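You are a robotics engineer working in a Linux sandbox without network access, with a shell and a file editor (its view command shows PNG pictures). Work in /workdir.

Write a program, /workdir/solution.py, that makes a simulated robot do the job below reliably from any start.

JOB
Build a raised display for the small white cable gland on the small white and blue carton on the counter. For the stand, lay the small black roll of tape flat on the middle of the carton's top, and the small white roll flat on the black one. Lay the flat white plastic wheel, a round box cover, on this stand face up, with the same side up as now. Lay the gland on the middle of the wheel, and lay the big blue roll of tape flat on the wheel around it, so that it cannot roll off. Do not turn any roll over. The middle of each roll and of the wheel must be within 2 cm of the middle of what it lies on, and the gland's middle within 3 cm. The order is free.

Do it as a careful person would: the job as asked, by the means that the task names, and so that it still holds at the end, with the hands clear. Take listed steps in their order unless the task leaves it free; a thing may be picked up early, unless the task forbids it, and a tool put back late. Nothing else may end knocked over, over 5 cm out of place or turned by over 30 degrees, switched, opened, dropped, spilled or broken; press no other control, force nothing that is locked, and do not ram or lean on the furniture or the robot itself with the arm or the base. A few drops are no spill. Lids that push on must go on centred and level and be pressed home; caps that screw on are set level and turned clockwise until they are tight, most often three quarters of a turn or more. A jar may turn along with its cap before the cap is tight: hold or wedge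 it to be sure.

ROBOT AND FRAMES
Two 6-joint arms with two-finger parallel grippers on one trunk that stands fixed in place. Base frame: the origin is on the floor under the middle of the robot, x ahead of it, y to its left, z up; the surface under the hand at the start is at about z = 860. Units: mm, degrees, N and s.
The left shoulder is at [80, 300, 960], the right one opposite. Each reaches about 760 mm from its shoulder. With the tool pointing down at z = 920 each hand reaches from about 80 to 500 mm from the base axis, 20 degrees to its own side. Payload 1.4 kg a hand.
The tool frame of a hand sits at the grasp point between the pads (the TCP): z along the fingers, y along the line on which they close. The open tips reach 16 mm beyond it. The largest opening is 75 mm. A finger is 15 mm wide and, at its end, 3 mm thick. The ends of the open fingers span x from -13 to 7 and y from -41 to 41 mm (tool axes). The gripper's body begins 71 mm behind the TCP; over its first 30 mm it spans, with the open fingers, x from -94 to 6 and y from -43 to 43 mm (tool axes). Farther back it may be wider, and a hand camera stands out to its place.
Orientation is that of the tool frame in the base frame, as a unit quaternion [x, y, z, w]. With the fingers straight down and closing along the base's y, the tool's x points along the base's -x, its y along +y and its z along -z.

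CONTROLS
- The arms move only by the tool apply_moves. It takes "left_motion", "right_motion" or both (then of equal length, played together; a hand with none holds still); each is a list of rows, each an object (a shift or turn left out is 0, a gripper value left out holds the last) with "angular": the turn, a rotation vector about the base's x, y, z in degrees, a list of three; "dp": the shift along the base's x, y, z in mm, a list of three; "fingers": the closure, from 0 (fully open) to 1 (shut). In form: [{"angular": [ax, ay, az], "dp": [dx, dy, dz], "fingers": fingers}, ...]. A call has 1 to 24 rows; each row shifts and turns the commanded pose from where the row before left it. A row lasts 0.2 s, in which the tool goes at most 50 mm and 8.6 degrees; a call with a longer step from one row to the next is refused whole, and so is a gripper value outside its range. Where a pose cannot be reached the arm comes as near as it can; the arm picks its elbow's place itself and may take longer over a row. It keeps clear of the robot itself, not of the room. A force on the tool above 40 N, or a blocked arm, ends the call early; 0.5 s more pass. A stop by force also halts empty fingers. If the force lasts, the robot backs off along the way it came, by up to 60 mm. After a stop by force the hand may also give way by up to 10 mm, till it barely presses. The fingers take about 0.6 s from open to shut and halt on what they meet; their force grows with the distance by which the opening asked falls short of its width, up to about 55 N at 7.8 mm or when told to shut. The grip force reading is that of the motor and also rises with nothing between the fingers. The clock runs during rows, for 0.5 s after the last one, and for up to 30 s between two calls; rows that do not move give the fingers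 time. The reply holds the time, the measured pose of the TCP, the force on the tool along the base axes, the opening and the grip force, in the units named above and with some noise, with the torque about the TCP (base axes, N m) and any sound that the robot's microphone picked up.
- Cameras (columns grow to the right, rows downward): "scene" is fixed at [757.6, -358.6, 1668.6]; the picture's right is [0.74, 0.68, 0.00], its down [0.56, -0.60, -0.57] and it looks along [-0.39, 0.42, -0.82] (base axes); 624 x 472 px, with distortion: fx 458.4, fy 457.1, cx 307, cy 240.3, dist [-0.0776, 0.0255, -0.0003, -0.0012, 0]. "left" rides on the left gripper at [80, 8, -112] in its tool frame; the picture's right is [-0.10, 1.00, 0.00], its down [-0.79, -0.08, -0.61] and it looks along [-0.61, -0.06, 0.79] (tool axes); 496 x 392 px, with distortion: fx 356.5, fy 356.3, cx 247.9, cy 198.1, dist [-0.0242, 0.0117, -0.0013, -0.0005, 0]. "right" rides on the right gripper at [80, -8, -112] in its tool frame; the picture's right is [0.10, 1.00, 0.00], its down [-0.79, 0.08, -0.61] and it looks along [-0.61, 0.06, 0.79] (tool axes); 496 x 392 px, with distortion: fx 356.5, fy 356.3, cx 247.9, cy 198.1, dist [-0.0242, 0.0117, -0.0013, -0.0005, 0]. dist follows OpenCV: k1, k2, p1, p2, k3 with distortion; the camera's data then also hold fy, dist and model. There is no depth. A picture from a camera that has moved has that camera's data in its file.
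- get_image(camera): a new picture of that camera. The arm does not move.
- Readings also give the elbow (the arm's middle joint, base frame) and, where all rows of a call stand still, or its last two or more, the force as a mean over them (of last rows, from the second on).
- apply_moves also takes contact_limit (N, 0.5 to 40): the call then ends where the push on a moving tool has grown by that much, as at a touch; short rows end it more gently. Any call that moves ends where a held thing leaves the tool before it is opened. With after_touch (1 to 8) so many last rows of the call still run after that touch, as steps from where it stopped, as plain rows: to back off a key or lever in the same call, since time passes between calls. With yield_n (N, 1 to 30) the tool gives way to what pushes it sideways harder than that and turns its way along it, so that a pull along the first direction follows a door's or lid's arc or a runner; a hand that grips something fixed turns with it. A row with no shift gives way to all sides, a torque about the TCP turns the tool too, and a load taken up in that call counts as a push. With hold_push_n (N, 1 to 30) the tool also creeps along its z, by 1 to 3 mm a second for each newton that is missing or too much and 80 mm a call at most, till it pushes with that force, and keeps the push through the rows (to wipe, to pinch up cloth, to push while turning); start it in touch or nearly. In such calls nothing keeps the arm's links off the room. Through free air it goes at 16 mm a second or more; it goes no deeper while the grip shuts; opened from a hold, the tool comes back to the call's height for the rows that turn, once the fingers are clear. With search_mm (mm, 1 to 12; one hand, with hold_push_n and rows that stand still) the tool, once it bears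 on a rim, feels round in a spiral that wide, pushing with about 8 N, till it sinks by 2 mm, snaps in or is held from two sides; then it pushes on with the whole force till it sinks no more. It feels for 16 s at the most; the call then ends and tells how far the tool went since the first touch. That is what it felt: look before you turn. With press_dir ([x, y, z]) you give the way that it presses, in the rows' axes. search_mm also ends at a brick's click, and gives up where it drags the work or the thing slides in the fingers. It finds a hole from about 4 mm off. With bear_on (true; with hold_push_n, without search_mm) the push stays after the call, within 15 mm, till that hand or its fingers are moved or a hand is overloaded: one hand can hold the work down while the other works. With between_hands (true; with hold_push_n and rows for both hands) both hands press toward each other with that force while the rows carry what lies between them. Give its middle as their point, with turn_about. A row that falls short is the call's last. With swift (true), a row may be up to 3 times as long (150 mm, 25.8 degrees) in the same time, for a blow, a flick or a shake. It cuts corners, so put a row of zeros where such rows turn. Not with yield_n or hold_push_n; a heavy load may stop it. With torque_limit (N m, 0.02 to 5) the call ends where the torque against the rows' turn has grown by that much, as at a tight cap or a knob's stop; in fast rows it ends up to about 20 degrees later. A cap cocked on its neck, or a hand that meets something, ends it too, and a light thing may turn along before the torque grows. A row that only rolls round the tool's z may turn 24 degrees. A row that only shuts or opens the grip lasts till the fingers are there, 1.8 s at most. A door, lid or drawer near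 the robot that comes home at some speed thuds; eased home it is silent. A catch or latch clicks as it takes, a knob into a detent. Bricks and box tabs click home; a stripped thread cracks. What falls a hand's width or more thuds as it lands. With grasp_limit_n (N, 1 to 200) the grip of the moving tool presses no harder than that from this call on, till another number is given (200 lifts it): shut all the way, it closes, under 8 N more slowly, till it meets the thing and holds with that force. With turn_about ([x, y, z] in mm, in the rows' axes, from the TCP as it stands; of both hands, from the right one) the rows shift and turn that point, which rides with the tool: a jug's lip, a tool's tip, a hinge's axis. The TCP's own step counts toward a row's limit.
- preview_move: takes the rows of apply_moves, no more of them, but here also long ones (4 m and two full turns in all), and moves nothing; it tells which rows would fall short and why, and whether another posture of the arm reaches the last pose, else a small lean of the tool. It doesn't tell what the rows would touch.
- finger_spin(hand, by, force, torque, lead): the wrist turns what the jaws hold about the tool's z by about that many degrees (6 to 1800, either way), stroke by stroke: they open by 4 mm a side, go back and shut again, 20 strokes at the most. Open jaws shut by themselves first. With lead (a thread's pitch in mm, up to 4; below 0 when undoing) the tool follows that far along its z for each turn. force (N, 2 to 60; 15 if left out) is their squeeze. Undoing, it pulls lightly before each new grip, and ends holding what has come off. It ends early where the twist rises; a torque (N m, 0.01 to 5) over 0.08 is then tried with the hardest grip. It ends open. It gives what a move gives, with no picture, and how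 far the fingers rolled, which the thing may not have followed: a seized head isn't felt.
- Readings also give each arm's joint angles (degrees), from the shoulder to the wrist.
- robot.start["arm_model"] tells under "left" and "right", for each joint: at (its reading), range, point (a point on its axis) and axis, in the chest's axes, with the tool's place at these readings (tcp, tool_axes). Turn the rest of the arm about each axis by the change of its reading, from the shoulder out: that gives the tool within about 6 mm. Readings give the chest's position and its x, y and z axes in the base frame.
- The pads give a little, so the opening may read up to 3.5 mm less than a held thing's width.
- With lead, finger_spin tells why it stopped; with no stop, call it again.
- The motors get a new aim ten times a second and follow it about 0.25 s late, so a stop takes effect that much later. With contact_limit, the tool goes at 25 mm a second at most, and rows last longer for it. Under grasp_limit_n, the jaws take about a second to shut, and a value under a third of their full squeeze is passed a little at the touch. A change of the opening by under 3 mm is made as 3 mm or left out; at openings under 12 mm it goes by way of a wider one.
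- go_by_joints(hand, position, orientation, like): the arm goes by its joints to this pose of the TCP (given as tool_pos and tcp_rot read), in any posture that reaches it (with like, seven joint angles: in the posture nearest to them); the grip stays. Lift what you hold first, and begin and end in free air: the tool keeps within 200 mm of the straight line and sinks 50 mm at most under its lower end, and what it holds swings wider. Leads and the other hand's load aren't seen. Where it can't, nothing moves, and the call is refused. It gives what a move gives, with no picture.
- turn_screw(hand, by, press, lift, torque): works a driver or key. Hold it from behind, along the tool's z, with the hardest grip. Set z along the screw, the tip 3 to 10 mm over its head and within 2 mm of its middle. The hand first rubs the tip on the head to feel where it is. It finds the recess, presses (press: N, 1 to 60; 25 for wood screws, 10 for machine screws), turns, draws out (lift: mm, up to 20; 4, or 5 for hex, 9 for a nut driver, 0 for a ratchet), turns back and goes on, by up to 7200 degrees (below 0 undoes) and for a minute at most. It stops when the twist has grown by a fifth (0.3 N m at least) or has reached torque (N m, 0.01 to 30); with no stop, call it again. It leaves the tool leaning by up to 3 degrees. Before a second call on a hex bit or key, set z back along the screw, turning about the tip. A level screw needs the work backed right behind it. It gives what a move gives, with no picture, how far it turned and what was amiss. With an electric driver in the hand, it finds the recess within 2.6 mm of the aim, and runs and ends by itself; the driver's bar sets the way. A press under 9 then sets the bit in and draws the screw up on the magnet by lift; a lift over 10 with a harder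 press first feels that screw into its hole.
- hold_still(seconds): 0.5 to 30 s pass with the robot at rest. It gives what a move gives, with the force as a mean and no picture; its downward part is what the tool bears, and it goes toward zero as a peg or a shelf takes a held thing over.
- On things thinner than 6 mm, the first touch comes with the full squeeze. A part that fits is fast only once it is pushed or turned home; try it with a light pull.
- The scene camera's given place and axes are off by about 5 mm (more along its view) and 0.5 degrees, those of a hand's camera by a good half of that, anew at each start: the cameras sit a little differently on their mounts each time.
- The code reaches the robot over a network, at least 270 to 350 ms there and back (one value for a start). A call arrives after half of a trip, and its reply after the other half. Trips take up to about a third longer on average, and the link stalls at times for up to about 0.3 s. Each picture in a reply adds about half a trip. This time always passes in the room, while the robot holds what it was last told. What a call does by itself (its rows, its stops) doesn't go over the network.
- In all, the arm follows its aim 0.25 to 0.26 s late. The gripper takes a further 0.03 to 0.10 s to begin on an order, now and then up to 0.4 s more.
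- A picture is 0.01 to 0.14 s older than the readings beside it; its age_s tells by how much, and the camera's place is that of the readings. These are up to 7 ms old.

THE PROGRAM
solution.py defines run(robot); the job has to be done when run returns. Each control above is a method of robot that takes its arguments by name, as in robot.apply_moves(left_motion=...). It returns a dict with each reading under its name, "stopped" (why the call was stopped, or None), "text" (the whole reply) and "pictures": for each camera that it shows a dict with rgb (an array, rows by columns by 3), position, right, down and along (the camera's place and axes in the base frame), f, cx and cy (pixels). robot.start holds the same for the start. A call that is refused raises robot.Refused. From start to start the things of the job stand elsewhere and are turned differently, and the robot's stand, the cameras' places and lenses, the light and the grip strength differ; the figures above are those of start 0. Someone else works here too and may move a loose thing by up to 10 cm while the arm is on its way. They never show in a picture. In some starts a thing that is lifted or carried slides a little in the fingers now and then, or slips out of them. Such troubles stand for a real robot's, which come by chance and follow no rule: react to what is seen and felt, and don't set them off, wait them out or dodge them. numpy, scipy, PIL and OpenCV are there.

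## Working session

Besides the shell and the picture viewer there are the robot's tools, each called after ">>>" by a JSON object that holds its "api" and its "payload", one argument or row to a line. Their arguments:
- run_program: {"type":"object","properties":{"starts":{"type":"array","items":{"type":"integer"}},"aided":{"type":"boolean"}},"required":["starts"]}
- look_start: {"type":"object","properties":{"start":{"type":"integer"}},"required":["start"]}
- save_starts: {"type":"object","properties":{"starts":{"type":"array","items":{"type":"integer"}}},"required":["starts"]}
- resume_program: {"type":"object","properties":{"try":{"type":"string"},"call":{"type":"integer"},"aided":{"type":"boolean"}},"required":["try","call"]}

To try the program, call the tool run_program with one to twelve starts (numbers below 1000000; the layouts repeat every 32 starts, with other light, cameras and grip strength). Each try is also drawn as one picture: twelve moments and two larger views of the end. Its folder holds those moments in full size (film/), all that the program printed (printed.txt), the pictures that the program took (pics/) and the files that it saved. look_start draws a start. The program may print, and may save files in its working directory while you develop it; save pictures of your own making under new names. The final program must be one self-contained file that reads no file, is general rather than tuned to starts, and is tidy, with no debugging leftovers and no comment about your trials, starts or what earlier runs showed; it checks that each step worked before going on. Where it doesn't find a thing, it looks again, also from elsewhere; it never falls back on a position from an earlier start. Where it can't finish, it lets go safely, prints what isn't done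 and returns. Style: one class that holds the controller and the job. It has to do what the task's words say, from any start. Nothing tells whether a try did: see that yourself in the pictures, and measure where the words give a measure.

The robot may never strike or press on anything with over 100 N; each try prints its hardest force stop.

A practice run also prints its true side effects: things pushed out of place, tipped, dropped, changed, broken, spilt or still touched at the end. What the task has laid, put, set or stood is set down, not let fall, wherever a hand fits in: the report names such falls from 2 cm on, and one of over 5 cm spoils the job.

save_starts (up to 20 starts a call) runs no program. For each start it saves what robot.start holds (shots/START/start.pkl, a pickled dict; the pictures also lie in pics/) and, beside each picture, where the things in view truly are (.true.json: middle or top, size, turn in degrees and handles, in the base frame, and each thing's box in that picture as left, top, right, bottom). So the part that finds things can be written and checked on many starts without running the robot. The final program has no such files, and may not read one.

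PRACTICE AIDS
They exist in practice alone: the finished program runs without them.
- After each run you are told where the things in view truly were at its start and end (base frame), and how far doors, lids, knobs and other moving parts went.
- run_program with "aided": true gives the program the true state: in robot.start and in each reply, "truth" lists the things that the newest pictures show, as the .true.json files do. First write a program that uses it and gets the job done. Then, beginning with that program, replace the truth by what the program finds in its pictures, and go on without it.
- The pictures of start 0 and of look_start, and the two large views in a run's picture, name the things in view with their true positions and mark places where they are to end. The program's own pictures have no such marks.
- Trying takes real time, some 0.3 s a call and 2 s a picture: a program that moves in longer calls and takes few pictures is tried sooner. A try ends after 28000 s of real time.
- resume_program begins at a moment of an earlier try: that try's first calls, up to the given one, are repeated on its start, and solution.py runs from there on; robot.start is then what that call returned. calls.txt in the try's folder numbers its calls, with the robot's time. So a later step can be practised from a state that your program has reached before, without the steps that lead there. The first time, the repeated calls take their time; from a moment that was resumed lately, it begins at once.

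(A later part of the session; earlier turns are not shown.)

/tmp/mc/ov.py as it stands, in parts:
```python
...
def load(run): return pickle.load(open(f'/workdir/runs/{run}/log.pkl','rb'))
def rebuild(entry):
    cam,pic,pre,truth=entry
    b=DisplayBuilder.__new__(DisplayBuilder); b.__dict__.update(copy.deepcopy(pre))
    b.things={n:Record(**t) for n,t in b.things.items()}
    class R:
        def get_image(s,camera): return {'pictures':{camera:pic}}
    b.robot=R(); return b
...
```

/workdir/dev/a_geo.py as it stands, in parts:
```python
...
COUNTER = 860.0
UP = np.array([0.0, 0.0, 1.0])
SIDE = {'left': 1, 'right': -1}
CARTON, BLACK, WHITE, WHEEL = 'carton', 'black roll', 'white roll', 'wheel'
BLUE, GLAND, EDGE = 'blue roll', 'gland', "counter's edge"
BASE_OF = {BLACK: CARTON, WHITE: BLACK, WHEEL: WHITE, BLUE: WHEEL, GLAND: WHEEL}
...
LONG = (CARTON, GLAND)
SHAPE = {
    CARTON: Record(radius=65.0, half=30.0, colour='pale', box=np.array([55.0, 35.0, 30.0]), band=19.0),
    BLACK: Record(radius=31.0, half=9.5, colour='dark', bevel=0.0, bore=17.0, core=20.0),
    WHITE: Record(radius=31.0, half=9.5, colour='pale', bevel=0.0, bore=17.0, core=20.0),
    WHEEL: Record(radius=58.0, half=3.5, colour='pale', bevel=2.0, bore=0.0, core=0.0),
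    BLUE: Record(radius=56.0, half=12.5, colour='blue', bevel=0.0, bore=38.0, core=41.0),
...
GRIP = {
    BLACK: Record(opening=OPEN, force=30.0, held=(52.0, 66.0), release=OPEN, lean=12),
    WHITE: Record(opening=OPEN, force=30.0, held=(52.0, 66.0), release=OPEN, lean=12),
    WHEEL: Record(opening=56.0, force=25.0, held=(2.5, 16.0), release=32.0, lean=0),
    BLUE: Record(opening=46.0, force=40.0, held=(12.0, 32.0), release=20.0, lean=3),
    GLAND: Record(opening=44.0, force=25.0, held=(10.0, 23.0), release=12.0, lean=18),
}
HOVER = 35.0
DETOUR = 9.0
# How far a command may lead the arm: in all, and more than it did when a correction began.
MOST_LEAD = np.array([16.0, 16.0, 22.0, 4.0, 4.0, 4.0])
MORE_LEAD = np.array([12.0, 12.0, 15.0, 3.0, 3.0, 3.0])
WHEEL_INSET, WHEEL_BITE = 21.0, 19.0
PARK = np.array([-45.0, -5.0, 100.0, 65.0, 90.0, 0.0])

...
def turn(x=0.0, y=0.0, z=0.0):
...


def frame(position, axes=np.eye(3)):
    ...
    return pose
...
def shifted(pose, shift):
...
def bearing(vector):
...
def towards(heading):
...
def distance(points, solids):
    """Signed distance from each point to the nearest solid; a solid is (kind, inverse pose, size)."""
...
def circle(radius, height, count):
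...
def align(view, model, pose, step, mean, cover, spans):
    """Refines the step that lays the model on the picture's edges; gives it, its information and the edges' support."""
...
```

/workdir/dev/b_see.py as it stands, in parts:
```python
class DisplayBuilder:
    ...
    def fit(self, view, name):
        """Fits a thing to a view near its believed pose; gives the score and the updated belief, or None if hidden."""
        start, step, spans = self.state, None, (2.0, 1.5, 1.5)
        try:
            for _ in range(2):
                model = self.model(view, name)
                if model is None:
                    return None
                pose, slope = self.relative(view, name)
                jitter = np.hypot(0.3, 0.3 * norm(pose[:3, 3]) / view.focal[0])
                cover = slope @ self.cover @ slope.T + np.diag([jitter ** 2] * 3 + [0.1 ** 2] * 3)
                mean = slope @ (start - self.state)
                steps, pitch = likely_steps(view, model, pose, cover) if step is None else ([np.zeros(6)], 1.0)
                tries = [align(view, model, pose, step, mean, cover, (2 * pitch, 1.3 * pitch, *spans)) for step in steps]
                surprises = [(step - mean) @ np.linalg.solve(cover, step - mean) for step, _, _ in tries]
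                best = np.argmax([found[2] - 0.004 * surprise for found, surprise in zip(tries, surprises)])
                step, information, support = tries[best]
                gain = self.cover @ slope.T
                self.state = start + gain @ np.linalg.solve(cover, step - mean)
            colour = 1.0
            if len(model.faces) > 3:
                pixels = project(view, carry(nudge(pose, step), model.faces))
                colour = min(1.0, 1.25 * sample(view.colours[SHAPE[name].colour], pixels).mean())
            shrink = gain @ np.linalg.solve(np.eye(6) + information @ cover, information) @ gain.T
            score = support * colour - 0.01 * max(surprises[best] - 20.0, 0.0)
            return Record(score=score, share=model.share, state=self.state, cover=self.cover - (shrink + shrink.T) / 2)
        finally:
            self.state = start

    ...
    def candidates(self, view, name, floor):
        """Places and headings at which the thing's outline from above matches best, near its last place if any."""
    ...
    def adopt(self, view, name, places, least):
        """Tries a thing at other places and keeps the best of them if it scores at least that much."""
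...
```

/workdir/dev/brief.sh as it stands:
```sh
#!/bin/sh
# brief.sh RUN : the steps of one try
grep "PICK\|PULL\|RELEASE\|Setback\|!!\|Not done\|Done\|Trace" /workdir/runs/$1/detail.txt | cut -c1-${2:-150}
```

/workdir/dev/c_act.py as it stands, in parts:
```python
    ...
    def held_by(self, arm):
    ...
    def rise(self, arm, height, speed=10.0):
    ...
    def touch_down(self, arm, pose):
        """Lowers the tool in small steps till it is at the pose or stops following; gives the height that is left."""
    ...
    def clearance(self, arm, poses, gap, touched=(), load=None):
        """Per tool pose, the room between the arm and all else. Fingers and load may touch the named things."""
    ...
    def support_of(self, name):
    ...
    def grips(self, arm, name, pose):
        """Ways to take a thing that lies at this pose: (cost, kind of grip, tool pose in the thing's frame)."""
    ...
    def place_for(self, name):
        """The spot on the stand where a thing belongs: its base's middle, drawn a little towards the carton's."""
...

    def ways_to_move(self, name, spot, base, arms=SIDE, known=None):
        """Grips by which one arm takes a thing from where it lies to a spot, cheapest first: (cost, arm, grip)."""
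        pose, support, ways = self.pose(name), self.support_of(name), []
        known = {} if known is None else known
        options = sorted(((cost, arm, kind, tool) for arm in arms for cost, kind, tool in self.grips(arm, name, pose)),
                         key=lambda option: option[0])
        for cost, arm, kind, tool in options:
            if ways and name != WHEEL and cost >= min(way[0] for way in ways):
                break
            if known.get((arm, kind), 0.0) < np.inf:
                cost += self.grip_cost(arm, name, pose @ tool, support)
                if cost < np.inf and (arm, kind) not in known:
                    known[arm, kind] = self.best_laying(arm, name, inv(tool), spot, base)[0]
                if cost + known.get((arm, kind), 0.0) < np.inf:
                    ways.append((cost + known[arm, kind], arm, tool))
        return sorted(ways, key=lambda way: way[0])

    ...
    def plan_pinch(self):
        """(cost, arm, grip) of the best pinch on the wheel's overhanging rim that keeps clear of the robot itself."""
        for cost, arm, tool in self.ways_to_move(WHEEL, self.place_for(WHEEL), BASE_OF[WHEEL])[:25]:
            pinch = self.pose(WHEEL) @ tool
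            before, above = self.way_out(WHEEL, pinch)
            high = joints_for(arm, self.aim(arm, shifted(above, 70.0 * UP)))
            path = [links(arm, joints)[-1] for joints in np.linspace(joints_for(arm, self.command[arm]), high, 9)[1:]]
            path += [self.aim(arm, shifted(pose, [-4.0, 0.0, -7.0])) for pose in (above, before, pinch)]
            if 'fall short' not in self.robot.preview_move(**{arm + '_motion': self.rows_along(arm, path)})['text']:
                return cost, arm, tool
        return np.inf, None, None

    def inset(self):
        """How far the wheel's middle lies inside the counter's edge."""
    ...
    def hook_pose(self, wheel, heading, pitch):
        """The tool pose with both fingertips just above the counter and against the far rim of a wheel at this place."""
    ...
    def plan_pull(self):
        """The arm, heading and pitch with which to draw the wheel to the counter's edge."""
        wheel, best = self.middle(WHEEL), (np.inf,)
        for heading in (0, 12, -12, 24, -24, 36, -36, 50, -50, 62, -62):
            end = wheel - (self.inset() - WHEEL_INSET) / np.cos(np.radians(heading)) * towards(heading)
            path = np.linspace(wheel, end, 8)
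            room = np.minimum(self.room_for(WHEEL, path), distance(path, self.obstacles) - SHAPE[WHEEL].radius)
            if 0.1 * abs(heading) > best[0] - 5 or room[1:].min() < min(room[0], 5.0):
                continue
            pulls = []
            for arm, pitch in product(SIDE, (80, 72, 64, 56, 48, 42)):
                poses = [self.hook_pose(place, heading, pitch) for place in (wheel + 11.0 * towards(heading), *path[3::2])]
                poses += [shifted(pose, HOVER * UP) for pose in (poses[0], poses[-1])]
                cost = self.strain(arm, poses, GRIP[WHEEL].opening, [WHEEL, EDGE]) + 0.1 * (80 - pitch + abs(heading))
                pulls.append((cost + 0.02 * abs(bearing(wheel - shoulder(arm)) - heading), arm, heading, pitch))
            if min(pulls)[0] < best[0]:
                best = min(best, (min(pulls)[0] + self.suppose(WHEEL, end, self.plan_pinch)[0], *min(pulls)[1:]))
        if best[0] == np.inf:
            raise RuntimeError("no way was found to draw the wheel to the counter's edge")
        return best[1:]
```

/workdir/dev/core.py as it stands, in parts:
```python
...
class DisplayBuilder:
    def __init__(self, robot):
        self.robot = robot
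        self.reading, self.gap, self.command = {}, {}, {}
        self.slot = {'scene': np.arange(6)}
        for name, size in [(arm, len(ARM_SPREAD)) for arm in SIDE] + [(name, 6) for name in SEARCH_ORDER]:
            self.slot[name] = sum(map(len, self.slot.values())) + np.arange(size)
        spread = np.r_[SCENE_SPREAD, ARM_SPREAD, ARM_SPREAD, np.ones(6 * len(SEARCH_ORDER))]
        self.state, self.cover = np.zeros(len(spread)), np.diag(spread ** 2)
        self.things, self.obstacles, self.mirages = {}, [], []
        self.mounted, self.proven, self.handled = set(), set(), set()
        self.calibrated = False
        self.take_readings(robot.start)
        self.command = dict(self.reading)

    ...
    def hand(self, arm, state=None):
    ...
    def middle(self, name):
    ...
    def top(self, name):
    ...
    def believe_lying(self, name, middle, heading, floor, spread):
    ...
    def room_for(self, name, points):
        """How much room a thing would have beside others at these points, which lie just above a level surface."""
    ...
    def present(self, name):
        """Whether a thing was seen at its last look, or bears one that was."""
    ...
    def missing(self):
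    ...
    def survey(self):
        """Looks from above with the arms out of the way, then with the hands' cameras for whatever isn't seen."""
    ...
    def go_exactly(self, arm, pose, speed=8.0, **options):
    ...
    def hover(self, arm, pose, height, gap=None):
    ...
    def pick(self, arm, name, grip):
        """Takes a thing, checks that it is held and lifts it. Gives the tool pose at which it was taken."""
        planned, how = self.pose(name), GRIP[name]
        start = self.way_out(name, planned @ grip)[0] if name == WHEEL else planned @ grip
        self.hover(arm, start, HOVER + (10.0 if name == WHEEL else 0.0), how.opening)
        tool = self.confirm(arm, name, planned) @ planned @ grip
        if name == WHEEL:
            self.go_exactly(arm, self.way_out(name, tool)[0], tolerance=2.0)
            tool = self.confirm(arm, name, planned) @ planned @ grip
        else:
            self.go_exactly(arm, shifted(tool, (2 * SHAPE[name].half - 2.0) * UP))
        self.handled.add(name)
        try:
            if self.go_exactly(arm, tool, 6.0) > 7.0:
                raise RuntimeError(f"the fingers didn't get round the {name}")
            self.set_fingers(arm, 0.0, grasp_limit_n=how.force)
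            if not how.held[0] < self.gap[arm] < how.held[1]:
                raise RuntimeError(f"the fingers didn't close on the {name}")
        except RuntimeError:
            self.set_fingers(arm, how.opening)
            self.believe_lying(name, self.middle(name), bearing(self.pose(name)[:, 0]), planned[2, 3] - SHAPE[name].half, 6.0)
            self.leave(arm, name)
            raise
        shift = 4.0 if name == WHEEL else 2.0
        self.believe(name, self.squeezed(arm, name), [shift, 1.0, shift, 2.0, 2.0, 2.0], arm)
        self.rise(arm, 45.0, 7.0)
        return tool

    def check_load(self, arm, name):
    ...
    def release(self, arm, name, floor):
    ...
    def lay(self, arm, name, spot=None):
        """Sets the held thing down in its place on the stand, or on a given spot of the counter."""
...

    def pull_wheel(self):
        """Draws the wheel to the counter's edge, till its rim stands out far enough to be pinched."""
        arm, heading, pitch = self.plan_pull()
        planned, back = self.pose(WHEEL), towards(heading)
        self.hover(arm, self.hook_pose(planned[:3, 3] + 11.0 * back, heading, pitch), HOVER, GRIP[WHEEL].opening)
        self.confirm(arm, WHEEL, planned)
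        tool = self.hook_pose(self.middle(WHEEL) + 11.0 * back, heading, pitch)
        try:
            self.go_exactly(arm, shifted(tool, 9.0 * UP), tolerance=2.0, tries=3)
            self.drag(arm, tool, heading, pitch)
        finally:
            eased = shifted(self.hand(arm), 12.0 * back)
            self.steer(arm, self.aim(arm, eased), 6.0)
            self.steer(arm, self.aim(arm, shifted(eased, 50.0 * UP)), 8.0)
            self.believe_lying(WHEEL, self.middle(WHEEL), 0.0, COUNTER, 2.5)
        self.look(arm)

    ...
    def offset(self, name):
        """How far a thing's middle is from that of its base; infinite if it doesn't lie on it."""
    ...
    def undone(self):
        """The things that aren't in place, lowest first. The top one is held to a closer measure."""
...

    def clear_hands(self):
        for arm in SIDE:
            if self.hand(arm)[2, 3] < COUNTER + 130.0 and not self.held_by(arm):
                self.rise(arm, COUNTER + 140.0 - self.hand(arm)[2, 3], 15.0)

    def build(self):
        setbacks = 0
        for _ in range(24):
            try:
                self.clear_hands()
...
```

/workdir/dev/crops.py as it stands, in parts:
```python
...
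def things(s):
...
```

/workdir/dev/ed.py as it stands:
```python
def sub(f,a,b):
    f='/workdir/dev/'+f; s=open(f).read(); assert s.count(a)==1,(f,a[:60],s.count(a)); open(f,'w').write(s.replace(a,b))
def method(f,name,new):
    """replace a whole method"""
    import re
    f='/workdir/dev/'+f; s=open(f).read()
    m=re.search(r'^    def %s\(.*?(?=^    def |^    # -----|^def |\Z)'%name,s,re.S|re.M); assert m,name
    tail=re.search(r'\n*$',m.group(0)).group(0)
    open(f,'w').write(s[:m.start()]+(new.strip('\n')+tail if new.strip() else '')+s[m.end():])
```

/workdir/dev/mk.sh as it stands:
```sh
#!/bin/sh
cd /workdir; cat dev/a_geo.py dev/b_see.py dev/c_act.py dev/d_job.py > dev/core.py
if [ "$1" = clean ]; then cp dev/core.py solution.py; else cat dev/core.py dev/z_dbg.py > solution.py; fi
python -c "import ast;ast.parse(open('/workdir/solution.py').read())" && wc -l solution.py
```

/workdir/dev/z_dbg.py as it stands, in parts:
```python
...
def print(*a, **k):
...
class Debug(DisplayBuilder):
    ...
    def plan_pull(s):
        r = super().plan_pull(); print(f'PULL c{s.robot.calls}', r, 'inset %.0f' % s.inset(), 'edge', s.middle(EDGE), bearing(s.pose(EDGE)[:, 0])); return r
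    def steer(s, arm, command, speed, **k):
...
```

```bash
cd /workdir/dev; cp core.py core_c.py; python - <<'E'
from ed import *
sub('a_geo.py','''DETOUR = 9.0
''','''DETOUR = 9.0
# Nearer to the carton's middle than this, a thing can't be lifted safely past the wheel on the stand.
CROWDING = {BLUE: 135.0, GLAND: 130.0}
''')
method('c_act.py','suppose','''
    def suppose(self, places, question, heading=0.0):
        """Answers a question as if the named things lay on these spots."""
        kept = dict(self.things), self.state.copy(), self.cover.copy()
        for name, spot in places.items():
            self.believe_lying(name, spot, heading, spot[2], 1.0)
        try:
            return question()
        finally:
            self.things, self.state, self.cover = kept

    def stand_before(self, name):
        """The spots of the things that still have to go on the stand before this one."""
        places, floor = {}, self.top(CARTON)
        for other in list(BASE_OF)[:list(BASE_OF).index(name)]:
            if self.offset(other) == np.inf:
                places[other] = np.r_[self.middle(CARTON)[:2], floor]
            floor += 2 * SHAPE[other].half
        return places

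    def free_spots(self, name, clear_of):
        """Spots of the counter to set a thing down on: between the arms, or nearby and off another thing's lane."""
        edge, radius = self.middle(EDGE)[0], SHAPE[name].radius
        spots = np.array([(edge + radius + x, y, COUNTER) for x, y in product((20, 55, 100, 160), range(-330, 331, 30))])
        room = np.minimum(self.room_for(name, spots + 3.0 * UP), distance(spots, self.obstacles) - radius)
        free = norm((spots - self.middle(CARTON))[:, :2], axis=1) > CROWDING.get(name, 0.0) + 5.0
        if clear_of is None:
            return sorted(spots[free & (room > 22.0)], key=lambda spot: abs(spot[1]) + 0.3 * spot[0])
        free &= (room > 45.0) & (abs(spots[:, 1] - self.middle(clear_of)[1]) > 130.0)
        return sorted(spots[free], key=lambda spot: norm(spot - self.middle(name)))
''')
method('c_act.py','plan','''
    def plan(self, name, clear_of=None):
        """A thing's next move: (name, arm, grip, spot), with a spot of the counter if it has to go there first."""
        stand, known = self.stand_before(name), {}
        root = min(map(shoulder, SIDE), key=lambda point: norm(point - self.middle(name)))

        def ways_up():
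            return self.ways_to_move(name, self.place_for(name), BASE_OF[name], known)

        ways = [] if clear_of else ways_up()
        best = (*ways[0], None) if ways else (np.inf,)
        direct = best[0]
        if direct > DETOUR + 5 and not (ways and name in self.handled):
            for spot in self.free_spots(name, clear_of)[:40]:
                onward = self.suppose({**stand, name: spot}, ways_up, bearing(spot - root))
                there = self.ways_to_move(name, spot, EDGE, {}) if onward and DETOUR + onward[0][0] < best[0] else []
                if there and DETOUR + onward[0][0] + there[0][0] < best[0]:
                    best = (DETOUR + onward[0][0] + there[0][0], *there[0][1:], spot)
                if best[0] < min(direct, DETOUR + 14):
                    break
        return (name, *best[1:]) if best[0] < np.inf else None

    def plan_room(self, name, reach):
        """A move that takes a neighbour away from a thing; `reach` tells for each how near is too near."""
        lying = [other for other in reach if other not in (name, WHEEL) and self.present(other)]
        gaps = {other: norm((self.middle(other) - self.middle(name))[:2]) - reach[other] for other in lying}
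        near = [other for other in sorted(gaps, key=gaps.get) if gaps[other] < 0 and self.support_of(other) == EDGE]
        return next(filter(None, (self.plan(other, clear_of=name) for other in near)), None)
''')
sub('c_act.py','''    def ways_to_move(self, name, spot, base, arms=SIDE, known=None):
        """Grips by which one arm takes a thing from where it lies to a spot, cheapest first: (cost, arm, grip)."""
        pose, support, ways = self.pose(name), self.support_of(name), []
        known = {} if known is None else known
        options = sorted(((cost, arm, kind, tool) for arm in arms for cost, kind, tool in self.grips(arm, name, pose)),
''','''    def ways_to_move(self, name, spot, base, known):
        """Grips that take a thing to a spot, cheapest first: (cost, arm, grip). `known` keeps the costs of laying."""
        pose, support, ways = self.pose(name), self.support_of(name), []
        options = sorted(((cost, arm, kind, tool) for arm in SIDE for cost, kind, tool in self.grips(arm, name, pose)),
''')
sub('c_act.py',"self.place_for(WHEEL), BASE_OF[WHEEL])[:25]","self.place_for(WHEEL), BASE_OF[WHEEL], {})[:25]")
sub('c_act.py',"self.suppose(WHEEL, end, self.plan_pinch)[0]","self.suppose({WHEEL: np.r_[end[:2], COUNTER]}, self.plan_pinch)[0]")
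sub('c_act.py','''                best = min(best, (min(pulls)[0] + self.suppose({WHEEL: np.r_[end[:2], COUNTER]}, self.plan_pinch)[0], *min(pulls)[1:]))
        if best[0] == np.inf:
            raise RuntimeError("no way was found to draw the wheel to the counter's edge")
        return best[1:]''','''                pinch = self.suppose({WHEEL: np.r_[end[:2], COUNTER]}, self.plan_pinch)[0]
                best = min(best, (min(pulls)[0] + pinch, *min(pulls)[1:]))
        return best[1:] if best[0] < np.inf else None''')
sub('c_act.py','''"""The arm, heading and pitch with which to draw the wheel to the counter's edge."""''','''"""The arm, heading and pitch with which to draw the wheel to the counter's edge, if there is a way."""''')
sub('d_job.py','''    def pull_wheel(self):
        """Draws the wheel to the counter's edge, till its rim stands out far enough to be pinched."""
        arm, heading, pitch = self.plan_pull()
''','''    def pull_wheel(self, arm, heading, pitch):
        """Draws the wheel to the counter's edge, till its rim stands out far enough to be pinched."""
''')
method('d_job.py','advance','''
    def move(self, name, arm, grip, spot):
        """Takes a thing to the stand or to a spot of the counter; puts it back if it can't be set down there."""
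        floor = self.top(self.support_of(name))
        taken = self.pick(arm, name, grip)
        try:
            self.lay(arm, name, spot)
        except RuntimeError:
            if self.held_by(arm):
                self.hover(arm, taken, HOVER)
                self.go_exactly(arm, taken, 5.0, tolerance=2.0, tries=3)
                self.release(arm, name, floor)
            raise

    def advance(self, name):
        """Makes the next move towards having the thing in its place."""
        if name != WHEEL:
            step = self.plan(name)
        elif self.support_of(WHEEL) == EDGE and self.inset() > WHEEL_INSET + 6.0:
            step, pull = None, self.plan_pull()
            if pull:
                return self.pull_wheel(*pull)
        else:
            _, arm, grip = self.plan_pinch()
            step = self.plan_room(CARTON, CROWDING) or arm and (WHEEL, arm, grip, None)
        step = step or self.plan_room(name, {other: SHAPE[other].radius + 150.0 for other in BASE_OF})
        if not step:
            raise RuntimeError(f'no way was found to move the {name}')
        self.move(*step)
''')
sub('z_dbg.py',"r = super().plan_pull(); print","r = super().plan_pull(); print")
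E
./mk.sh; cat > g2.py <<'E'
import sys,glob,os,time; sys.path.insert(0,'/workdir/dev')
from ov import *
for r in sorted(glob.glob('/workdir/runs/01[45679]*')):
    L=load(os.path.basename(r))
    for e in L:
        b=rebuild(e); b.proven=set(); b.mirages=[]
        if b.calibrated and len(b.things)==7 and not any(t.holder for t in b.things.values()) and b.undone() and b.undone()[0]==WHEEL and b.inset()<27:
            t0=time.time();w=b.plan_room(CARTON,CROWDING)
            ds=[norm((b.middle(n)-b.middle(CARTON))[:2]) for n in CROWDING]
            if w:
                n,arm,g,spot=w;T=b.pose(n)@g
                room=b.clearance(arm,[shifted(T,h*UP) for h in range(0,130,10)],GRIP[n].opening,[n,EDGE])
                print(os.path.basename(r),n,b.middle(n),'->',spot,arm,'h%.0f p%.0f'%(bearing(T[:,2]),-np.degrees(np.arcsin(T[2,2]))),'room %.0f'%room.min(),'%.1fs'%(time.time()-t0))
            elif min(ds)<135: print(os.path.basename(r),'none',ds,[b.present(n) for n in CROWDING])
            break
E
python g2.py; ls ../runs | grep "start\(19\|0\)$"
```

```text
1498 solution.py
014_start10 gland [595.1 211.5 869.1] -> [567.8 240.  860. ] left h-0 p45 room 14 1.2s
003_start0
012_start0
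013_start19Traceback (most recent call last):
  File "/workdir/dev/g2.py", line 4, in <module>
    L=load(os.path.basename(r))
  File "/workdir/dev/ov.py", line 5, in load
    def load(run): return pickle.load(open(f'/workdir/runs/{run}/log.pkl','rb'))
                                      ~~~~^^^^^^^^^^^^^^^^^^^^^^^^^^^^^^^^^^^^^
FileNotFoundError: [Errno 2] No such file or directory: '/workdir/runs/015_start6/log.pkl'
```

```bash
cd /workdir/dev; sed -i "s#runs/01\[45679\]\*#runs/01[34679]*#" g2.py; python g2.py
```

```text
013_start19 blue roll [ 682.  -204.8  872.4] -> [ 596.2 -240.   860. ] right h9 p45 room 29 1.8s
013_start2 blue roll [ 578.4 -169.3  872.5] -> [ 552.4 -210.   860. ] right h14 p45 room 29 2.2s
014_start10 gland [595.1 211.5 869.1] -> [567.8 240.  860. ] left h-0 p45 room 14 1.5s
016_start13 gland [608.9 252.2 869.5] -> [578.6 300.  860. ] left h-0 p45 room 19 1.4s
016_start21 gland [640.3 196.  869.4] -> [509.2 240.  860. ] left h-0 p45 room 7 23.8s
017_start24 gland [549.9 156.9 869.5] -> [520.2 180.  860. ] left h-0 p45 room 28 1.8s
019_start55 gland [603.2 210.2 869.5] -> [575.4 270.  860. ] left h0 p45 room 16 1.8s
```

```bash
cd /workdir/dev; python - <<'E'
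from ov import *
L=load('013_start2')
for i,e in enumerate(L):
    b=rebuild(e)
    if CARTON in b.things and i%4==0: print(i,b.middle(CARTON),b.middle(BLUE),[t['centre'] for t in e[3] or [] if t['name']=='network plug box'])
E
./brief.sh 013_start2; python - <<'E'
from ed import *
sub('c_act.py',"self.middle(clear_of)[1]) > 130.0)","self.middle(clear_of)[1]) > 150.0)")
E
./mk.sh; python g2.py
```

```text
4 [578.1  22.1 889.9] [ 578.3 -170.6  872.4] [[581.0, 24.0, 890.0]]
8 [577.8  23.2 889.9] [ 577.7 -169.6  872.5] [[581.0, 24.0, 890.0]]
12 [582.9 -38.2 890. ] [ 578.  -169.6  872.5] [[585.0, -37.0, 890.0]]
16 [582.1 -38.5 889.9] [ 578.1 -169.4  872.6] [[585.0, -37.0, 890.0]]
20 [582.4 -38.5 889.9] [ 578.5 -169.3  872.6] [[585.0, -37.0, 890.0]]
24 [582.5 -38.6 889.7] [ 578.5 -169.3  872.6] [[585.0, -37.0, 890.0]]
28 [582.5 -38.5 889.7] [ 578.4 -169.3  872.5] [[585.0, -37.0, 890.0]]
32 [582.  -38.1 889.7] [ 578.3 -169.6  872.5] [[585.0, -37.0, 890.0]]
36 [582.  -38.9 889.7] [ 578.1 -169.8  872.5] [[585.0, -37.0, 890.0]]
40 [582.2 -39.  889.7] [ 578.1 -169.9  872.5] [[585.0, -37.0, 890.0]]
44 [582.2 -39.1 889.7] [583.1 -37.8 988.3] [[585.0, -37.0, 890.0]]
48 [582.2 -39.2 889.7] [587.5 -36.5 977.8] [[585.0, -37.0, 890.0]]
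52 [582.2 -39.3 889.7] [587.6 -36.6 977.8] [[585.0, -37.0, 890.0]]
PICK c25 t65 black roll left at [470.   45.5 869.5] h-32 p45
RELEASE c61 black roll at [585.8 -40.7 929.3] h-33 p45
PICK c68 t142 white roll right at [451.3 187.  869.7] h51 p45
RELEASE c108 white roll at [588.3 -36.7 948.7] h26 p43
PULL c116 ('right', 0, 80) inset 79 edge [336.4   0.  860. ] 0.01869743960266421
PICK c143 t270 wheel right at [ 358.1 -121.2  863.6] h-0 p28
RELEASE c176 wheel at [585.2 -37.9 961.2] h9 p1
PICK c184 t348 blue roll right at [ 578.1 -169.9  872.5] h14 p45
RELEASE c210 blue roll at [587.2 -37.2 977.8] h27 p45
PICK c217 t407 gland left at [555.4 200.  868.9] h-1 p39
RELEASE c248 gland at [588.7 -38.1 975.3] h-33 p37
Done. Off the middle: black roll 3 mm, white roll 6 mm, wheel 3 mm, blue roll 2 mm, gland 4 mm.
1498 solution.py
013_start19 blue roll [ 682.  -204.8  872.4] -> [ 596.2 -270.   860. ] right h9 p45 room 29 1.7s
013_start2 blue roll [ 578.4 -169.3  872.5] -> [ 552.4 -210.   860. ] right h14 p45 room 29 2.2s
014_start10 gland [595.1 211.5 869.1] -> [567.8 270.  860. ] left h-0 p45 room 14 1.6s
016_start13 gland [608.9 252.2 869.5] -> [578.6 300.  860. ] left h-0 p45 room 19 1.5s
016_start21 gland [640.3 196.  869.4] -> [509.2 270.  860. ] left h-0 p45 room 7 23.6s
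017_start24 gland [549.9 156.9 869.5] -> [520.2 210.  860. ] left h-0 p45 room 28 1.6s
019_start55 gland [603.2 210.2 869.5] -> [575.4 300.  860. ] left h0 p45 room 16 1.8s
```

```bash
cd /workdir/dev; python - <<'E'
from ed import *
method('d_job.py','move','''
    def put_back(self, arm):
        """Sets the held thing down where it was taken from."""
        name, (tool, floor) = self.held_by(arm), self.origin[arm]
        self.hover(arm, tool, HOVER)
        self.go_exactly(arm, shifted(tool, 10.0 * UP), 5.0, tolerance=2.0, tries=3)
        self.touch_down(arm, tool)
        self.release(arm, name, floor)
''')
sub('d_job.py','''        self.move(*step)
''','''        name, arm, grip, spot = step
        self.pick(arm, name, grip)
        self.lay(arm, name, spot)
''')
sub('d_job.py','''"""Takes a thing, checks that it is held and lifts it. Gives the tool pose at which it was taken."""''','''"""Takes a thing, checks that it is held and lifts it."""''')
sub('d_job.py','''        self.handled.add(name)
        try:''','''        floor = self.top(self.support_of(name))
        self.handled.add(name)
        self.origin[arm] = tool, floor
        try:''')
sub('d_job.py','''            self.believe_lying(name, self.middle(name), bearing(self.pose(name)[:, 0]), planned[2, 3] - SHAPE[name].half, 6.0)
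''','''            self.believe_lying(name, self.middle(name), bearing(self.pose(name)[:, 0]), floor, 6.0)
''')
sub('d_job.py','''        self.rise(arm, 45.0, 7.0)
        return tool
''','''        self.rise(arm, 45.0, 7.0)
''')
sub('b_see.py',"self.reading, self.gap, self.command = {}, {}, {}","self.reading, self.gap, self.origin = {}, {}, {}")
method('d_job.py','clear_hands','''
    def clear_hands(self):
        """Leaves both hands empty and above the things."""
        for arm in SIDE:
            if self.held_by(arm):
                self.put_back(arm)
            if self.hand(arm)[2, 3] < COUNTER + 130.0:
                self.rise(arm, COUNTER + 140.0 - self.hand(arm)[2, 3], 15.0)
''')
method('d_job.py','build','''
    def next_thing(self):
        """The thing to be laid next; None if all is done or another thing already lies on it."""
        name = next(iter(self.undone()), None)
        return None if any(base == name and self.offset(upper) < np.inf for upper, base in BASE_OF.items()) else name

    def build(self):
        patience = 32
        while patience > -12:
            patience -= 1
            try:
                self.clear_hands()
                self.survey()
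                name = self.next_thing()
                if name is None or patience <= 0:
                    break
                for lost in set(self.missing()) & {EDGE, CARTON, name, BASE_OF[name]}:
                    patience -= 6
                    raise RuntimeError(f"the {lost} wasn't found")
                self.advance(name)
            except (RuntimeError, LookupError, ValueError, self.robot.Refused) as trouble:
                patience -= 2
                print(f'Setback: {trouble}.')
        for name in self.undone():
            print(f'Not done: the {name} is not in its place on the {BASE_OF[name]}.')
        if not self.undone():
            print('Done. Off the middle: ' + ', '.join(f'{name} {self.offset(name):.0f} mm' for name in BASE_OF) + '.')
''')
E
./mk.sh; awk 'length>120{print FILENAME": "FNR": "$0}' a_geo.py b_see.py c_act.py d_job.py; python - <<'E'
import re
s=open('/workdir/dev/core.py').read()
for n in set(re.findall(r'\b[A-Z][A-Z_]{2,}\b',s))|set(re.findall(r'def (\w+)',s)):
    if len(re.findall(r'\b'+n+r'\b',s))<2: print('once',n)
E
```

```text
1502 solution.py
b_see.py: 151:                 tries = [align(view, model, pose, step, mean, cover, (2 * pitch, 1.3 * pitch, *spans)) for step in steps]
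b_see.py: 202:                 around = [faces + [0, 17, 0], faces - [0, 17, 0], circle(3, 0, 6) + [44, 0, 0], circle(3, 0, 6) - [44, 0, 0]]
b_see.py: 245:         if not self.adopt(view, name, [place for floor in floors for place in self.candidates(view, name, floor)], least):
b_see.py: 255:         slide = [6.0, 0.5, 6.0, 3.0, 7.0, 3.0] if self.things[name].holder else [5.0, 5.0, 0, 0, 0, 5.0 * (name in LONG)]
b_see.py: 309:             covering = cv2.fillConvexPoly(np.zeros(view.size[::-1], np.uint8), cv2.convexHull(pixels.astype(np.int32)), 1)
b_see.py: 318:                 self.obstacles.append(('box', inv(frame(place, turn(z=angle))), (*half, np.clip(half.min(), 25.0, 70.0))))
c_act.py: 177:             for heading, pitch, around, roll in product(range(-75, 76, 15), (8, 15, 22, 28, 34), range(-30, 31, 10), (-90, 90)):
c_act.py: 284:         spots = np.array([(edge + radius + x, y, COUNTER) for x, y in product((20, 55, 100, 160), range(-330, 331, 30))])
c_act.py: 337:         """The tool pose with both fingertips just above the counter and against the far rim of a wheel at this place."""
c_act.py: 354:                 poses = [self.hook_pose(place, heading, pitch) for place in (wheel + 11.0 * towards(heading), *path[3::2])]
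d_job.py: 196:         """Slides the fingertips lightly over the counter from this pose, stroke by stroke, with the wheel before them."""
once INTER_NEAREST
once INTER_CUBIC
once MORPH_CLOSE
once BORDER_CONSTANT
once run
once __init__
once RETR_EXTERNAL
once INTER_LINEAR
once CHAIN_APPROX_SIMPLE
```

```bash
cd /workdir/dev; python - <<'E'
from ed import *
method('d_job.py','build','''
    def build(self):
        """Looks round and makes one move, over and over, till the display stands or too much has gone wrong."""
        setbacks = 0
        for count in range(MOST_MOVES + 4):
            try:
                self.clear_hands()
                self.survey()
                name = self.next_thing()
                if name is None or setbacks >= MOST_SETBACKS or count >= MOST_MOVES:
                    break
                lost = [other for other in self.missing() if other in (EDGE, CARTON, name, BASE_OF[name])]
                if lost:
                    setbacks += 2
                    raise RuntimeError(f"the {lost[0]} wasn't found")
                self.advance(name)
            except (RuntimeError, LookupError, ValueError, self.robot.Refused) as trouble:
                setbacks += 1
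                print(f'Setback: {trouble}.')
        for name in self.undone():
            print(f'Not done: the {name} is not in its place on the {BASE_OF[name]}.')
        if not self.undone():
            print('Done. Off the middle: ' + ', '.join(f'{name} {self.offset(name):.0f} mm' for name in BASE_OF) + '.')
''')
sub('a_geo.py','''HOVER = 35.0
DETOUR = 9.0
''','''HOVER = 35.0
MOST_MOVES, MOST_SETBACKS = 26, 10
# What it costs to set a thing down on the counter on its way, in the units of the planner's other costs.
DETOUR = 9.0
''')
sub('a_geo.py','''WHEEL_INSET, WHEEL_BITE = 21.0, 19.0
PARK =''','''# How far inside the counter's edge the wheel's middle lies for the pinch, and how far the fingers reach over its rim.
WHEEL_INSET, WHEEL_BITE = 21.0, 19.0
# The joint angles at which an arm is out of the scene camera's way.
PARK =''')
sub('b_see.py','''        start, step, spans = self.state, None, (2.0, 1.5, 1.5)
''','''        start, step = self.state, None
''')
sub('b_see.py','''                tries = [align(view, model, pose, step, mean, cover, (2 * pitch, 1.3 * pitch, *spans)) for step in steps]
''','''                spans = 2 * pitch, 1.3 * pitch, 2.0, 1.5, 1.5
                tries = [align(view, model, pose, step, mean, cover, spans) for step in steps]
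''')
sub('b_see.py','''                around = [faces + [0, 17, 0], faces - [0, 17, 0], circle(3, 0, 6) + [44, 0, 0], circle(3, 0, 6) - [44, 0, 0]]
''','''                around = [faces + [0, y, 0] for y in (-17, 17)] + [circle(3, 0, 6) + [x, 0, 0] for x in (-44, 44)]
''')
sub('b_see.py','''        if not self.adopt(view, name, [place for floor in floors for place in self.candidates(view, name, floor)], least):
''','''        places = [place for floor in floors for place in self.candidates(view, name, floor)]
        if not self.adopt(view, name, places, least):
''')
sub('b_see.py','''        slide = [6.0, 0.5, 6.0, 3.0, 7.0, 3.0] if self.things[name].holder else [5.0, 5.0, 0, 0, 0, 5.0 * (name in LONG)]
''','''        slide = [6, 0.5, 6, 3, 7, 3] if self.things[name].holder else [5, 5, 0, 0, 0, 5 * (name in LONG)]
''')
sub('b_see.py','''            covering = cv2.fillConvexPoly(np.zeros(view.size[::-1], np.uint8), cv2.convexHull(pixels.astype(np.int32)), 1)
''','''            hull = cv2.convexHull(pixels.astype(np.int32))
            covering = cv2.fillConvexPoly(np.zeros(view.size[::-1], np.uint8), hull, 1)
''')
sub('b_see.py','''                self.obstacles.append(('box', inv(frame(place, turn(z=angle))), (*half, np.clip(half.min(), 25.0, 70.0))))
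''','''                height = np.clip(half.min(), 25.0, 70.0)
                self.obstacles.append(('box', inv(frame(place, turn(z=angle))), (*half, height)))
''')
sub('c_act.py','''            for heading, pitch, around, roll in product(range(-75, 76, 15), (8, 15, 22, 28, 34), range(-30, 31, 10), (-90, 90)):
''','''            pinches = product(range(-75, 76, 15), (8, 15, 22, 28, 34), range(-30, 31, 10), (-90, 90))
            for heading, pitch, around, roll in pinches:
''')
sub('c_act.py','''        spots = np.array([(edge + radius + x, y, COUNTER) for x, y in product((20, 55, 100, 160), range(-330, 331, 30))])
''','''        spots = np.array([(edge + radius + x, y, COUNTER) for x in (20, 55, 100, 160) for y in range(-330, 331, 30)])
''')
sub('c_act.py','''"""The tool pose with both fingertips just above the counter and against the far rim of a wheel at this place."""''','''"""The tool pose with both fingertips just above the counter, against the far rim of a wheel at this place."""''')
sub('c_act.py','''            pulls = []
            for arm, pitch in product(SIDE, (80, 72, 64, 56, 48, 42)):
                poses = [self.hook_pose(place, heading, pitch) for place in (wheel + 11.0 * towards(heading), *path[3::2])]
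''','''            pulls, places = [], [wheel + 11.0 * towards(heading), *path[3::2]]
            for arm, pitch in product(SIDE, (80, 72, 64, 56, 48, 42)):
                poses = [self.hook_pose(place, heading, pitch) for place in places]
''')
sub('d_job.py','''"""Slides the fingertips lightly over the counter from this pose, stroke by stroke, with the wheel before them."""''','''"""Slides the fingertips lightly over the counter, stroke by stroke, with the wheel before them."""''')
E
./mk.sh;  awk 'length>120{print FILENAME": "FNR": "$0}' a_geo.py b_see.py c_act.py d_job.py
```

```text
1512 solution.py
```

>>> {"api": "run_program", "payload": {
  "starts": [87,53,51,32],
  "aided": true
}}

```text
start 87: the program ran to its end; ended at 581 s after 323 calls; force stops 0; side effects: none; picture: runs/020_start87/film.png
truly, at the start (base frame, mm): insulating tape middle [433.0, 24.0, 869.0], turned -117.0 degrees; network plug box middle [636.0, 116.0, 890.0], turned 35.0 degrees; insulating tape middle [485.0, 159.0, 869.0], turned 36.0 degrees; white junction box cover middle [470.0, -120.0, 863.0], turned -90.0 degrees; cable gland middle [618.0, 200.0, 870.0], turned -91.0 degrees; masking tape middle [619.0, -154.0, 872.0], turned -85.0 degrees; gland nut middle [588.0, 201.0, 868.0], turned -91.0 degrees; remote control middle [605.0, -406.0, 871.0], turned -92.0 degrees; remote all views button middle [630.0, -407.0, 882.0], slid to -0.0 (shut 0.0, open 2.0); remote power button middle [660.0, -397.0, 882.0], slid to -0.0 (shut 0.0, open 2.0); remote view button middle [660.0, -419.0, 882.0], slid to -0.0 (shut 0.0, open 2.0); left cupboard left door middle [422.0, 342.0, 448.0], turned to 0.0 degrees (shut 0.0, open 95.0)
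truly, at the end (base frame, mm): insulating tape middle [641.0, 115.0, 929.0], turned -94.0 degrees; network plug box middle [636.0, 116.0, 890.0], turned 35.0 degrees; white junction box cover middle [640.0, 113.0, 961.0], turned -54.0 degrees; cable gland middle [651.0, 108.0, 974.0], turned -109.0 degrees; masking tape middle [642.0, 111.0, 977.0], turned -34.0 degrees; remote forward button middle [549.0, -417.0, 882.0], slid to -0.0 (shut 0.0, open 1.0); remote plus button middle [562.0, -417.0, 882.0], slid to -0.0 (shut 0.0, open 1.0); remote nine button middle [575.0, -418.0, 882.0], slid to -0.0 (shut 0.0, open 1.0); remote six button middle [588.0, -418.0, 882.0], slid to -0.0 (shut 0.0, open 1.0); remote three button middle [601.0, -419.0, 882.0], slid to -0.0 (shut 0.0, open 1.0); remote control middle [605.0, -406.0, 871.0], turned -92.0 degrees; first camera lead middle [-110.0, -564.0, 948.0]; first dome camera eyeball middle [-68.0, -702.0, 994.0], turned to 40.0 degrees (shut 0.0, open 75.0); first dome camera hood middle [-68.0, -702.0, 994.0], turned -90.0 degrees; first dome camera middle [-68.0, -702.0, 953.0], turned -90.0 degrees; remote all views button middle [630.0, -407.0, 882.0], slid to -0.0 (shut 0.0, open 2.0)
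truly, parts that move: remote all views button slides from 0 (shut) to 2 (open) mm: -0 at the start, -0 to -0 on the way, -0 at the end; remote power button slides from 0 (shut) to 2 (open) mm: -0 at the start, -0 to -0 on the way, -0 at the end; remote view button slides from 0 (shut) to 2 (open) mm: -0 at the start, -0 to -0 on the way, -0 at the end; left cupboard left door turns from 0 (shut) to 95 (open) degrees: 0 at the start, 0 to 0 on the way, 0 at the end; first dome camera eyeball turns from 0 (shut) to 75 (open) degrees: 40 at the start, 40 to 40 on the way, 40 at the end; left cupboard right door turns from 0 (shut) to 95 (open) degrees: 0 at the start, 0 to 0 on the way, 0 at the end; remote forward button slides from 0 (shut) to 1 (open) mm: -0 at the start, -0 to -0 on the way, -0 at the end; remote plus button slides from 0 (shut) to 1 (open) mm: -0 at the start, -0 to -0 on the way, -0 at the end
Done. Off the middle: black roll 6 mm, white roll 0 mm, wheel 3 mm, blue roll 2 mm, gland 4 mm.
end t580 calls 323 cpu 44

start 53: the program ran to its end; ended at 652 s after 364 calls; force stops 0; side effects: none; picture: runs/020_start53/film.png
truly, at the start (base frame, mm): insulating tape middle [601.0, 6.0, 869.0], turned 46.0 degrees; network plug box middle [698.0, 104.0, 890.0], turned -88.0 degrees; insulating tape middle [478.0, 177.0, 869.0], turned 81.0 degrees; white junction box cover middle [520.0, -120.0, 863.0], turned -90.0 degrees; cable gland middle [668.0, 200.0, 870.0], turned -91.0 degrees; masking tape middle [707.0, -252.0, 872.0], turned 7.0 degrees; gland nut middle [638.0, 201.0, 868.0], turned -91.0 degrees; remote control middle [655.0, -406.0, 871.0], turned -92.0 degrees; remote all views button middle [680.0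, -407.0, 882.0], slid to -0.0 (shut 0.0, open 2.0); remote power button middle [710.0, -397.0, 882.0], slid to -0.0 (shut 0.0, open 2.0); remote view button middle [710.0, -419.0, 882.0], slid to -0.0 (shut 0.0, open 2.0)
truly, at the end (base frame, mm): insulating tape middle [702.0, 105.0, 929.0], turned 58.0 degrees; network plug box middle [698.0, 104.0, 890.0], turned -88.0 degrees; white junction box cover middle [698.0, 102.0, 961.0], turned -57.0 degrees; cable gland middle [710.0, 101.0, 975.0], turned -107.0 degrees; masking tape middle [701.0, 104.0, 977.0], turned 33.0 degrees; first camera lead middle [-60.0, -564.0, 948.0]; first dome camera eyeball middle [-18.0, -702.0, 994.0], turned to 40.0 degrees (shut 0.0, open 75.0); first dome camera hood middle [-18.0, -702.0, 994.0], turned -90.0 degrees; first dome camera middle [-18.0, -702.0, 953.0], turned -90.0 degrees; first dome camera lens barrel middle [-35.0, -705.0, 1015.0], turned to -0.0 degrees (shut -175.0, open 175.0); second camera power socket middle [26.0, -834.0, 950.0], turned -160.0 degrees; second camera network socket middle [-26.0, -807.0, 955.0], turned -115.0 degrees; remote control middle [655.0, -406.0, 871.0], turned -92.0 degrees
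truly, parts that move: remote all views button slides from 0 (shut) to 2 (open) mm: -0 at the start, -0 to -0 on the way, -0 at the end; remote power button slides from 0 (shut) to 2 (open) mm: -0 at the start, -0 to -0 on the way, -0 at the end; remote view button slides from 0 (shut) to 2 (open) mm: -0 at the start, -0 to -0 on the way, -0 at the end; first dome camera eyeball turns from 0 (shut) to 75 (open) degrees: 40 at the start, 40 to 40 on the way, 40 at the end; first dome camera lens barrel turns from -175 (shut) to 175 (open) degrees: -0 at the start, -0 to -0 on the way, -0 at the end; remote play button slides from 0 (shut) to 1 (open) mm: -0 at the start, -0 to -0 on the way, -0 at the end; remote rewind button slides from 0 (shut) to 1 (open) mm: -0 at the start, -0 to -0 on the way, -0 at the end; remote plus button slides from 0 (shut) to 1 (open) mm: -0 at the start, -0 to -0 on the way, -0 at the end
Done. Off the middle: black roll 9 mm, white roll 6 mm, wheel 3 mm, blue roll 4 mm, gland 6 mm.
end t652 calls 364 cpu 67

start 51: the program ran to its end; ended at 889 s after 479 calls; force stops 0; side effects: none; picture: runs/020_start51/film.png
truly, at the start (base frame, mm): insulating tape middle [563.0, 18.0, 869.0], turned -67.0 degrees; network plug box middle [686.0, -88.0, 890.0], turned 4.0 degrees; insulating tape middle [541.0, 212.0, 869.0], turned 22.0 degrees; white junction box cover middle [470.0, -170.0, 863.0], turned -90.0 degrees; cable gland middle [618.0, 150.0, 870.0], turned -91.0 degrees; masking tape middle [692.0, -202.0, 872.0], turned -89.0 degrees; gland nut middle [588.0, 151.0, 868.0], turned -91.0 degrees; remote control middle [605.0, -456.0, 871.0], turned -92.0 degrees; remote all views button middle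 [630.0, -457.0, 882.0], slid to -0.0 (shut 0.0, open 2.0); left cupboard left door middle [422.0, 292.0, 448.0], turned to 0.0 degrees (shut 0.0, open 95.0)
truly, at the end (base frame, mm): insulating tape middle [691.0, -87.0, 929.0], turned -83.0 degrees; network plug box middle [686.0, -88.0, 890.0], turned 4.0 degrees; insulating tape middle [692.0, -86.0, 948.0], turned -26.0 degrees; white junction box cover middle [687.0, -88.0, 961.0], turned -67.0 degrees; cable gland middle [698.0, -85.0, 974.0], turned -72.0 degrees; masking tape middle [690.0, -86.0, 977.0], turned -21.0 degrees; remote forward button middle [549.0, -467.0, 882.0], slid to -0.0 (shut 0.0, open 1.0); remote play button middle [549.0, -454.0, 882.0], slid to -0.0 (shut 0.0, open 1.0); remote rewind button middle [549.0, -441.0, 882.0], slid to -0.0 (shut 0.0, open 1.0); remote plus button middle [562.0, -467.0, 882.0], slid to -0.0 (shut 0.0, open 1.0); remote zero button middle [562.0, -454.0, 882.0], slid to -0.0 (shut 0.0, open 1.0); remote minus button middle [562.0, -442.0, 882.0], slid to -0.0 (shut 0.0, open 1.0); remote nine button middle [575.0, -468.0, 882.0], slid to -0.0 (shut 0.0, open 1.0); remote eight button middle [575.0, -455.0, 882.0], slid to -0.0 (shut 0.0, open 1.0); remote seven button middle [575.0, -442.0, 882.0], slid to -0.0 (shut 0.0, open 1.0); remote six button middle [588.0, -468.0, 882.0], slid to -0.0 (shut 0.0, open 1.0)
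truly, parts that move: remote all views button slides from 0 (shut) to 2 (open) mm: -0 at the start, -0 to -0 on the way, -0 at the end; left cupboard left door turns from 0 (shut) to 95 (open) degrees: 0 at the start, 0 to 0 on the way, 0 at the end; first dome camera eyeball turns from 0 (shut) to 75 (open) degrees: 40 at the start, 40 to 40 on the way, 40 at the end; remote one button slides from 0 (shut) to 1 (open) mm: -0 at the start, -0 to -0 on the way, -0 at the end; remote view button slides from 0 (shut) to 2 (open) mm: -0 at the start, -0 to -0 on the way, -0 at the end; remote power button slides from 0 (shut) to 2 (open) mm: -0 at the start, -0 to -0 on the way, -0 at the end; left cupboard right door turns from 0 (shut) to 95 (open) degrees: 0 at the start, 0 to 0 on the way, 0 at the end; remote four button slides from 0 (shut) to 1 (open) mm: -0 at the start, -0 to -0 on the way, -0 at the end
Setback: the blue roll can't be set down the way it is held.
Setback: the blue roll slipped out of the fingers.
Setback: the blue roll can't be set down the way it is held.
Done. Off the middle: black roll 5 mm, white roll 1 mm, wheel 5 mm, blue roll 3 mm, gland 3 mm.
end t889 calls 479 cpu 71

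start 32: the program ran to its end; ended at 671 s after 370 calls; force stops 0; side effects: none; picture: runs/020_start32/film.png
truly, at the start (base frame, mm): insulating tape middle [471.0, 24.0, 869.0], turned -74.0 degrees; network plug box middle [624.0, 101.0, 890.0], turned 54.0 degrees; insulating tape middle [523.0, 299.0, 869.0], turned 131.0 degrees; white junction box cover middle [470.0, -120.0, 863.0], turned -90.0 degrees; cable gland middle [618.0, 200.0, 870.0], turned -91.0 degrees; masking tape middle [659.0, -71.0, 872.0], turned 176.0 degrees; gland nut middle [588.0, 201.0, 868.0], turned -91.0 degrees; remote control middle [605.0, -406.0, 871.0], turned -92.0 degrees; remote all views button middle [630.0, -407.0, 882.0], slid to -0.0 (shut 0.0, open 2.0); left cupboard left door middle [422.0, 342.0, 448.0], turned to 0.0 degrees (shut 0.0, open 95.0)
truly, at the end (base frame, mm): network plug box middle [624.0, 101.0, 890.0], turned 55.0 degrees; white junction box cover middle [626.0, 101.0, 961.0], turned -49.0 degrees; cable gland middle [634.0, 97.0, 974.0], turned -109.0 degrees; masking tape middle [627.0, 100.0, 977.0], turned -144.0 degrees; remote forward button middle [549.0, -417.0, 882.0], slid to -0.0 (shut 0.0, open 1.0); remote plus button middle [562.0, -417.0, 882.0], slid to -0.0 (shut 0.0, open 1.0); remote control middle [605.0, -406.0, 871.0], turned -92.0 degrees; first camera lead middle [-110.0, -564.0, 948.0]; first dome camera hood middle [-68.0, -702.0, 994.0], turned -90.0 degrees; first dome camera middle [-68.0, -702.0, 953.0], turned -90.0 degrees; remote all views button middle [630.0, -407.0, 882.0], slid to -0.0 (shut 0.0, open 2.0); first camera lead splitter middle [-178.0, -511.0, 950.0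], turned -75.0 degrees
truly, parts that move: remote all views button slides from 0 (shut) to 2 (open) mm: -0 at the start, -0 to -0 on the way, -0 at the end; left cupboard left door turns from 0 (shut) to 95 (open) degrees: 0 at the start, 0 to 0 on the way, 0 at the end; remote rewind button slides from 0 (shut) to 1 (open) mm: -0 at the start, -0 to -0 on the way, -0 at the end; left cupboard right door turns from 0 (shut) to 95 (open) degrees: 0 at the start, 0 to 0 on the way, 0 at the end; remote power button slides from 0 (shut) to 2 (open) mm: -0 at the start, -0 to -0 on the way, -0 at the end; large turret camera eyeball turns from 0 (shut) to 70 (open) degrees: 62 at the start, 62 to 62 on the way, 62 at the end; remote forward button slides from 0 (shut) to 1 (open) mm: -0 at the start, -0 to -0 on the way, -0 at the end; remote plus button slides from 0 (shut) to 1 (open) mm: -0 at the start, -0 to -0 on the way, -0 at the end
Setback: the blue roll wasn't seen under the hand.
Done. Off the middle: black roll 4 mm, white roll 2 mm, wheel 3 mm, blue roll 2 mm, gland 2 mm.
end t670 calls 370 cpu 47
```

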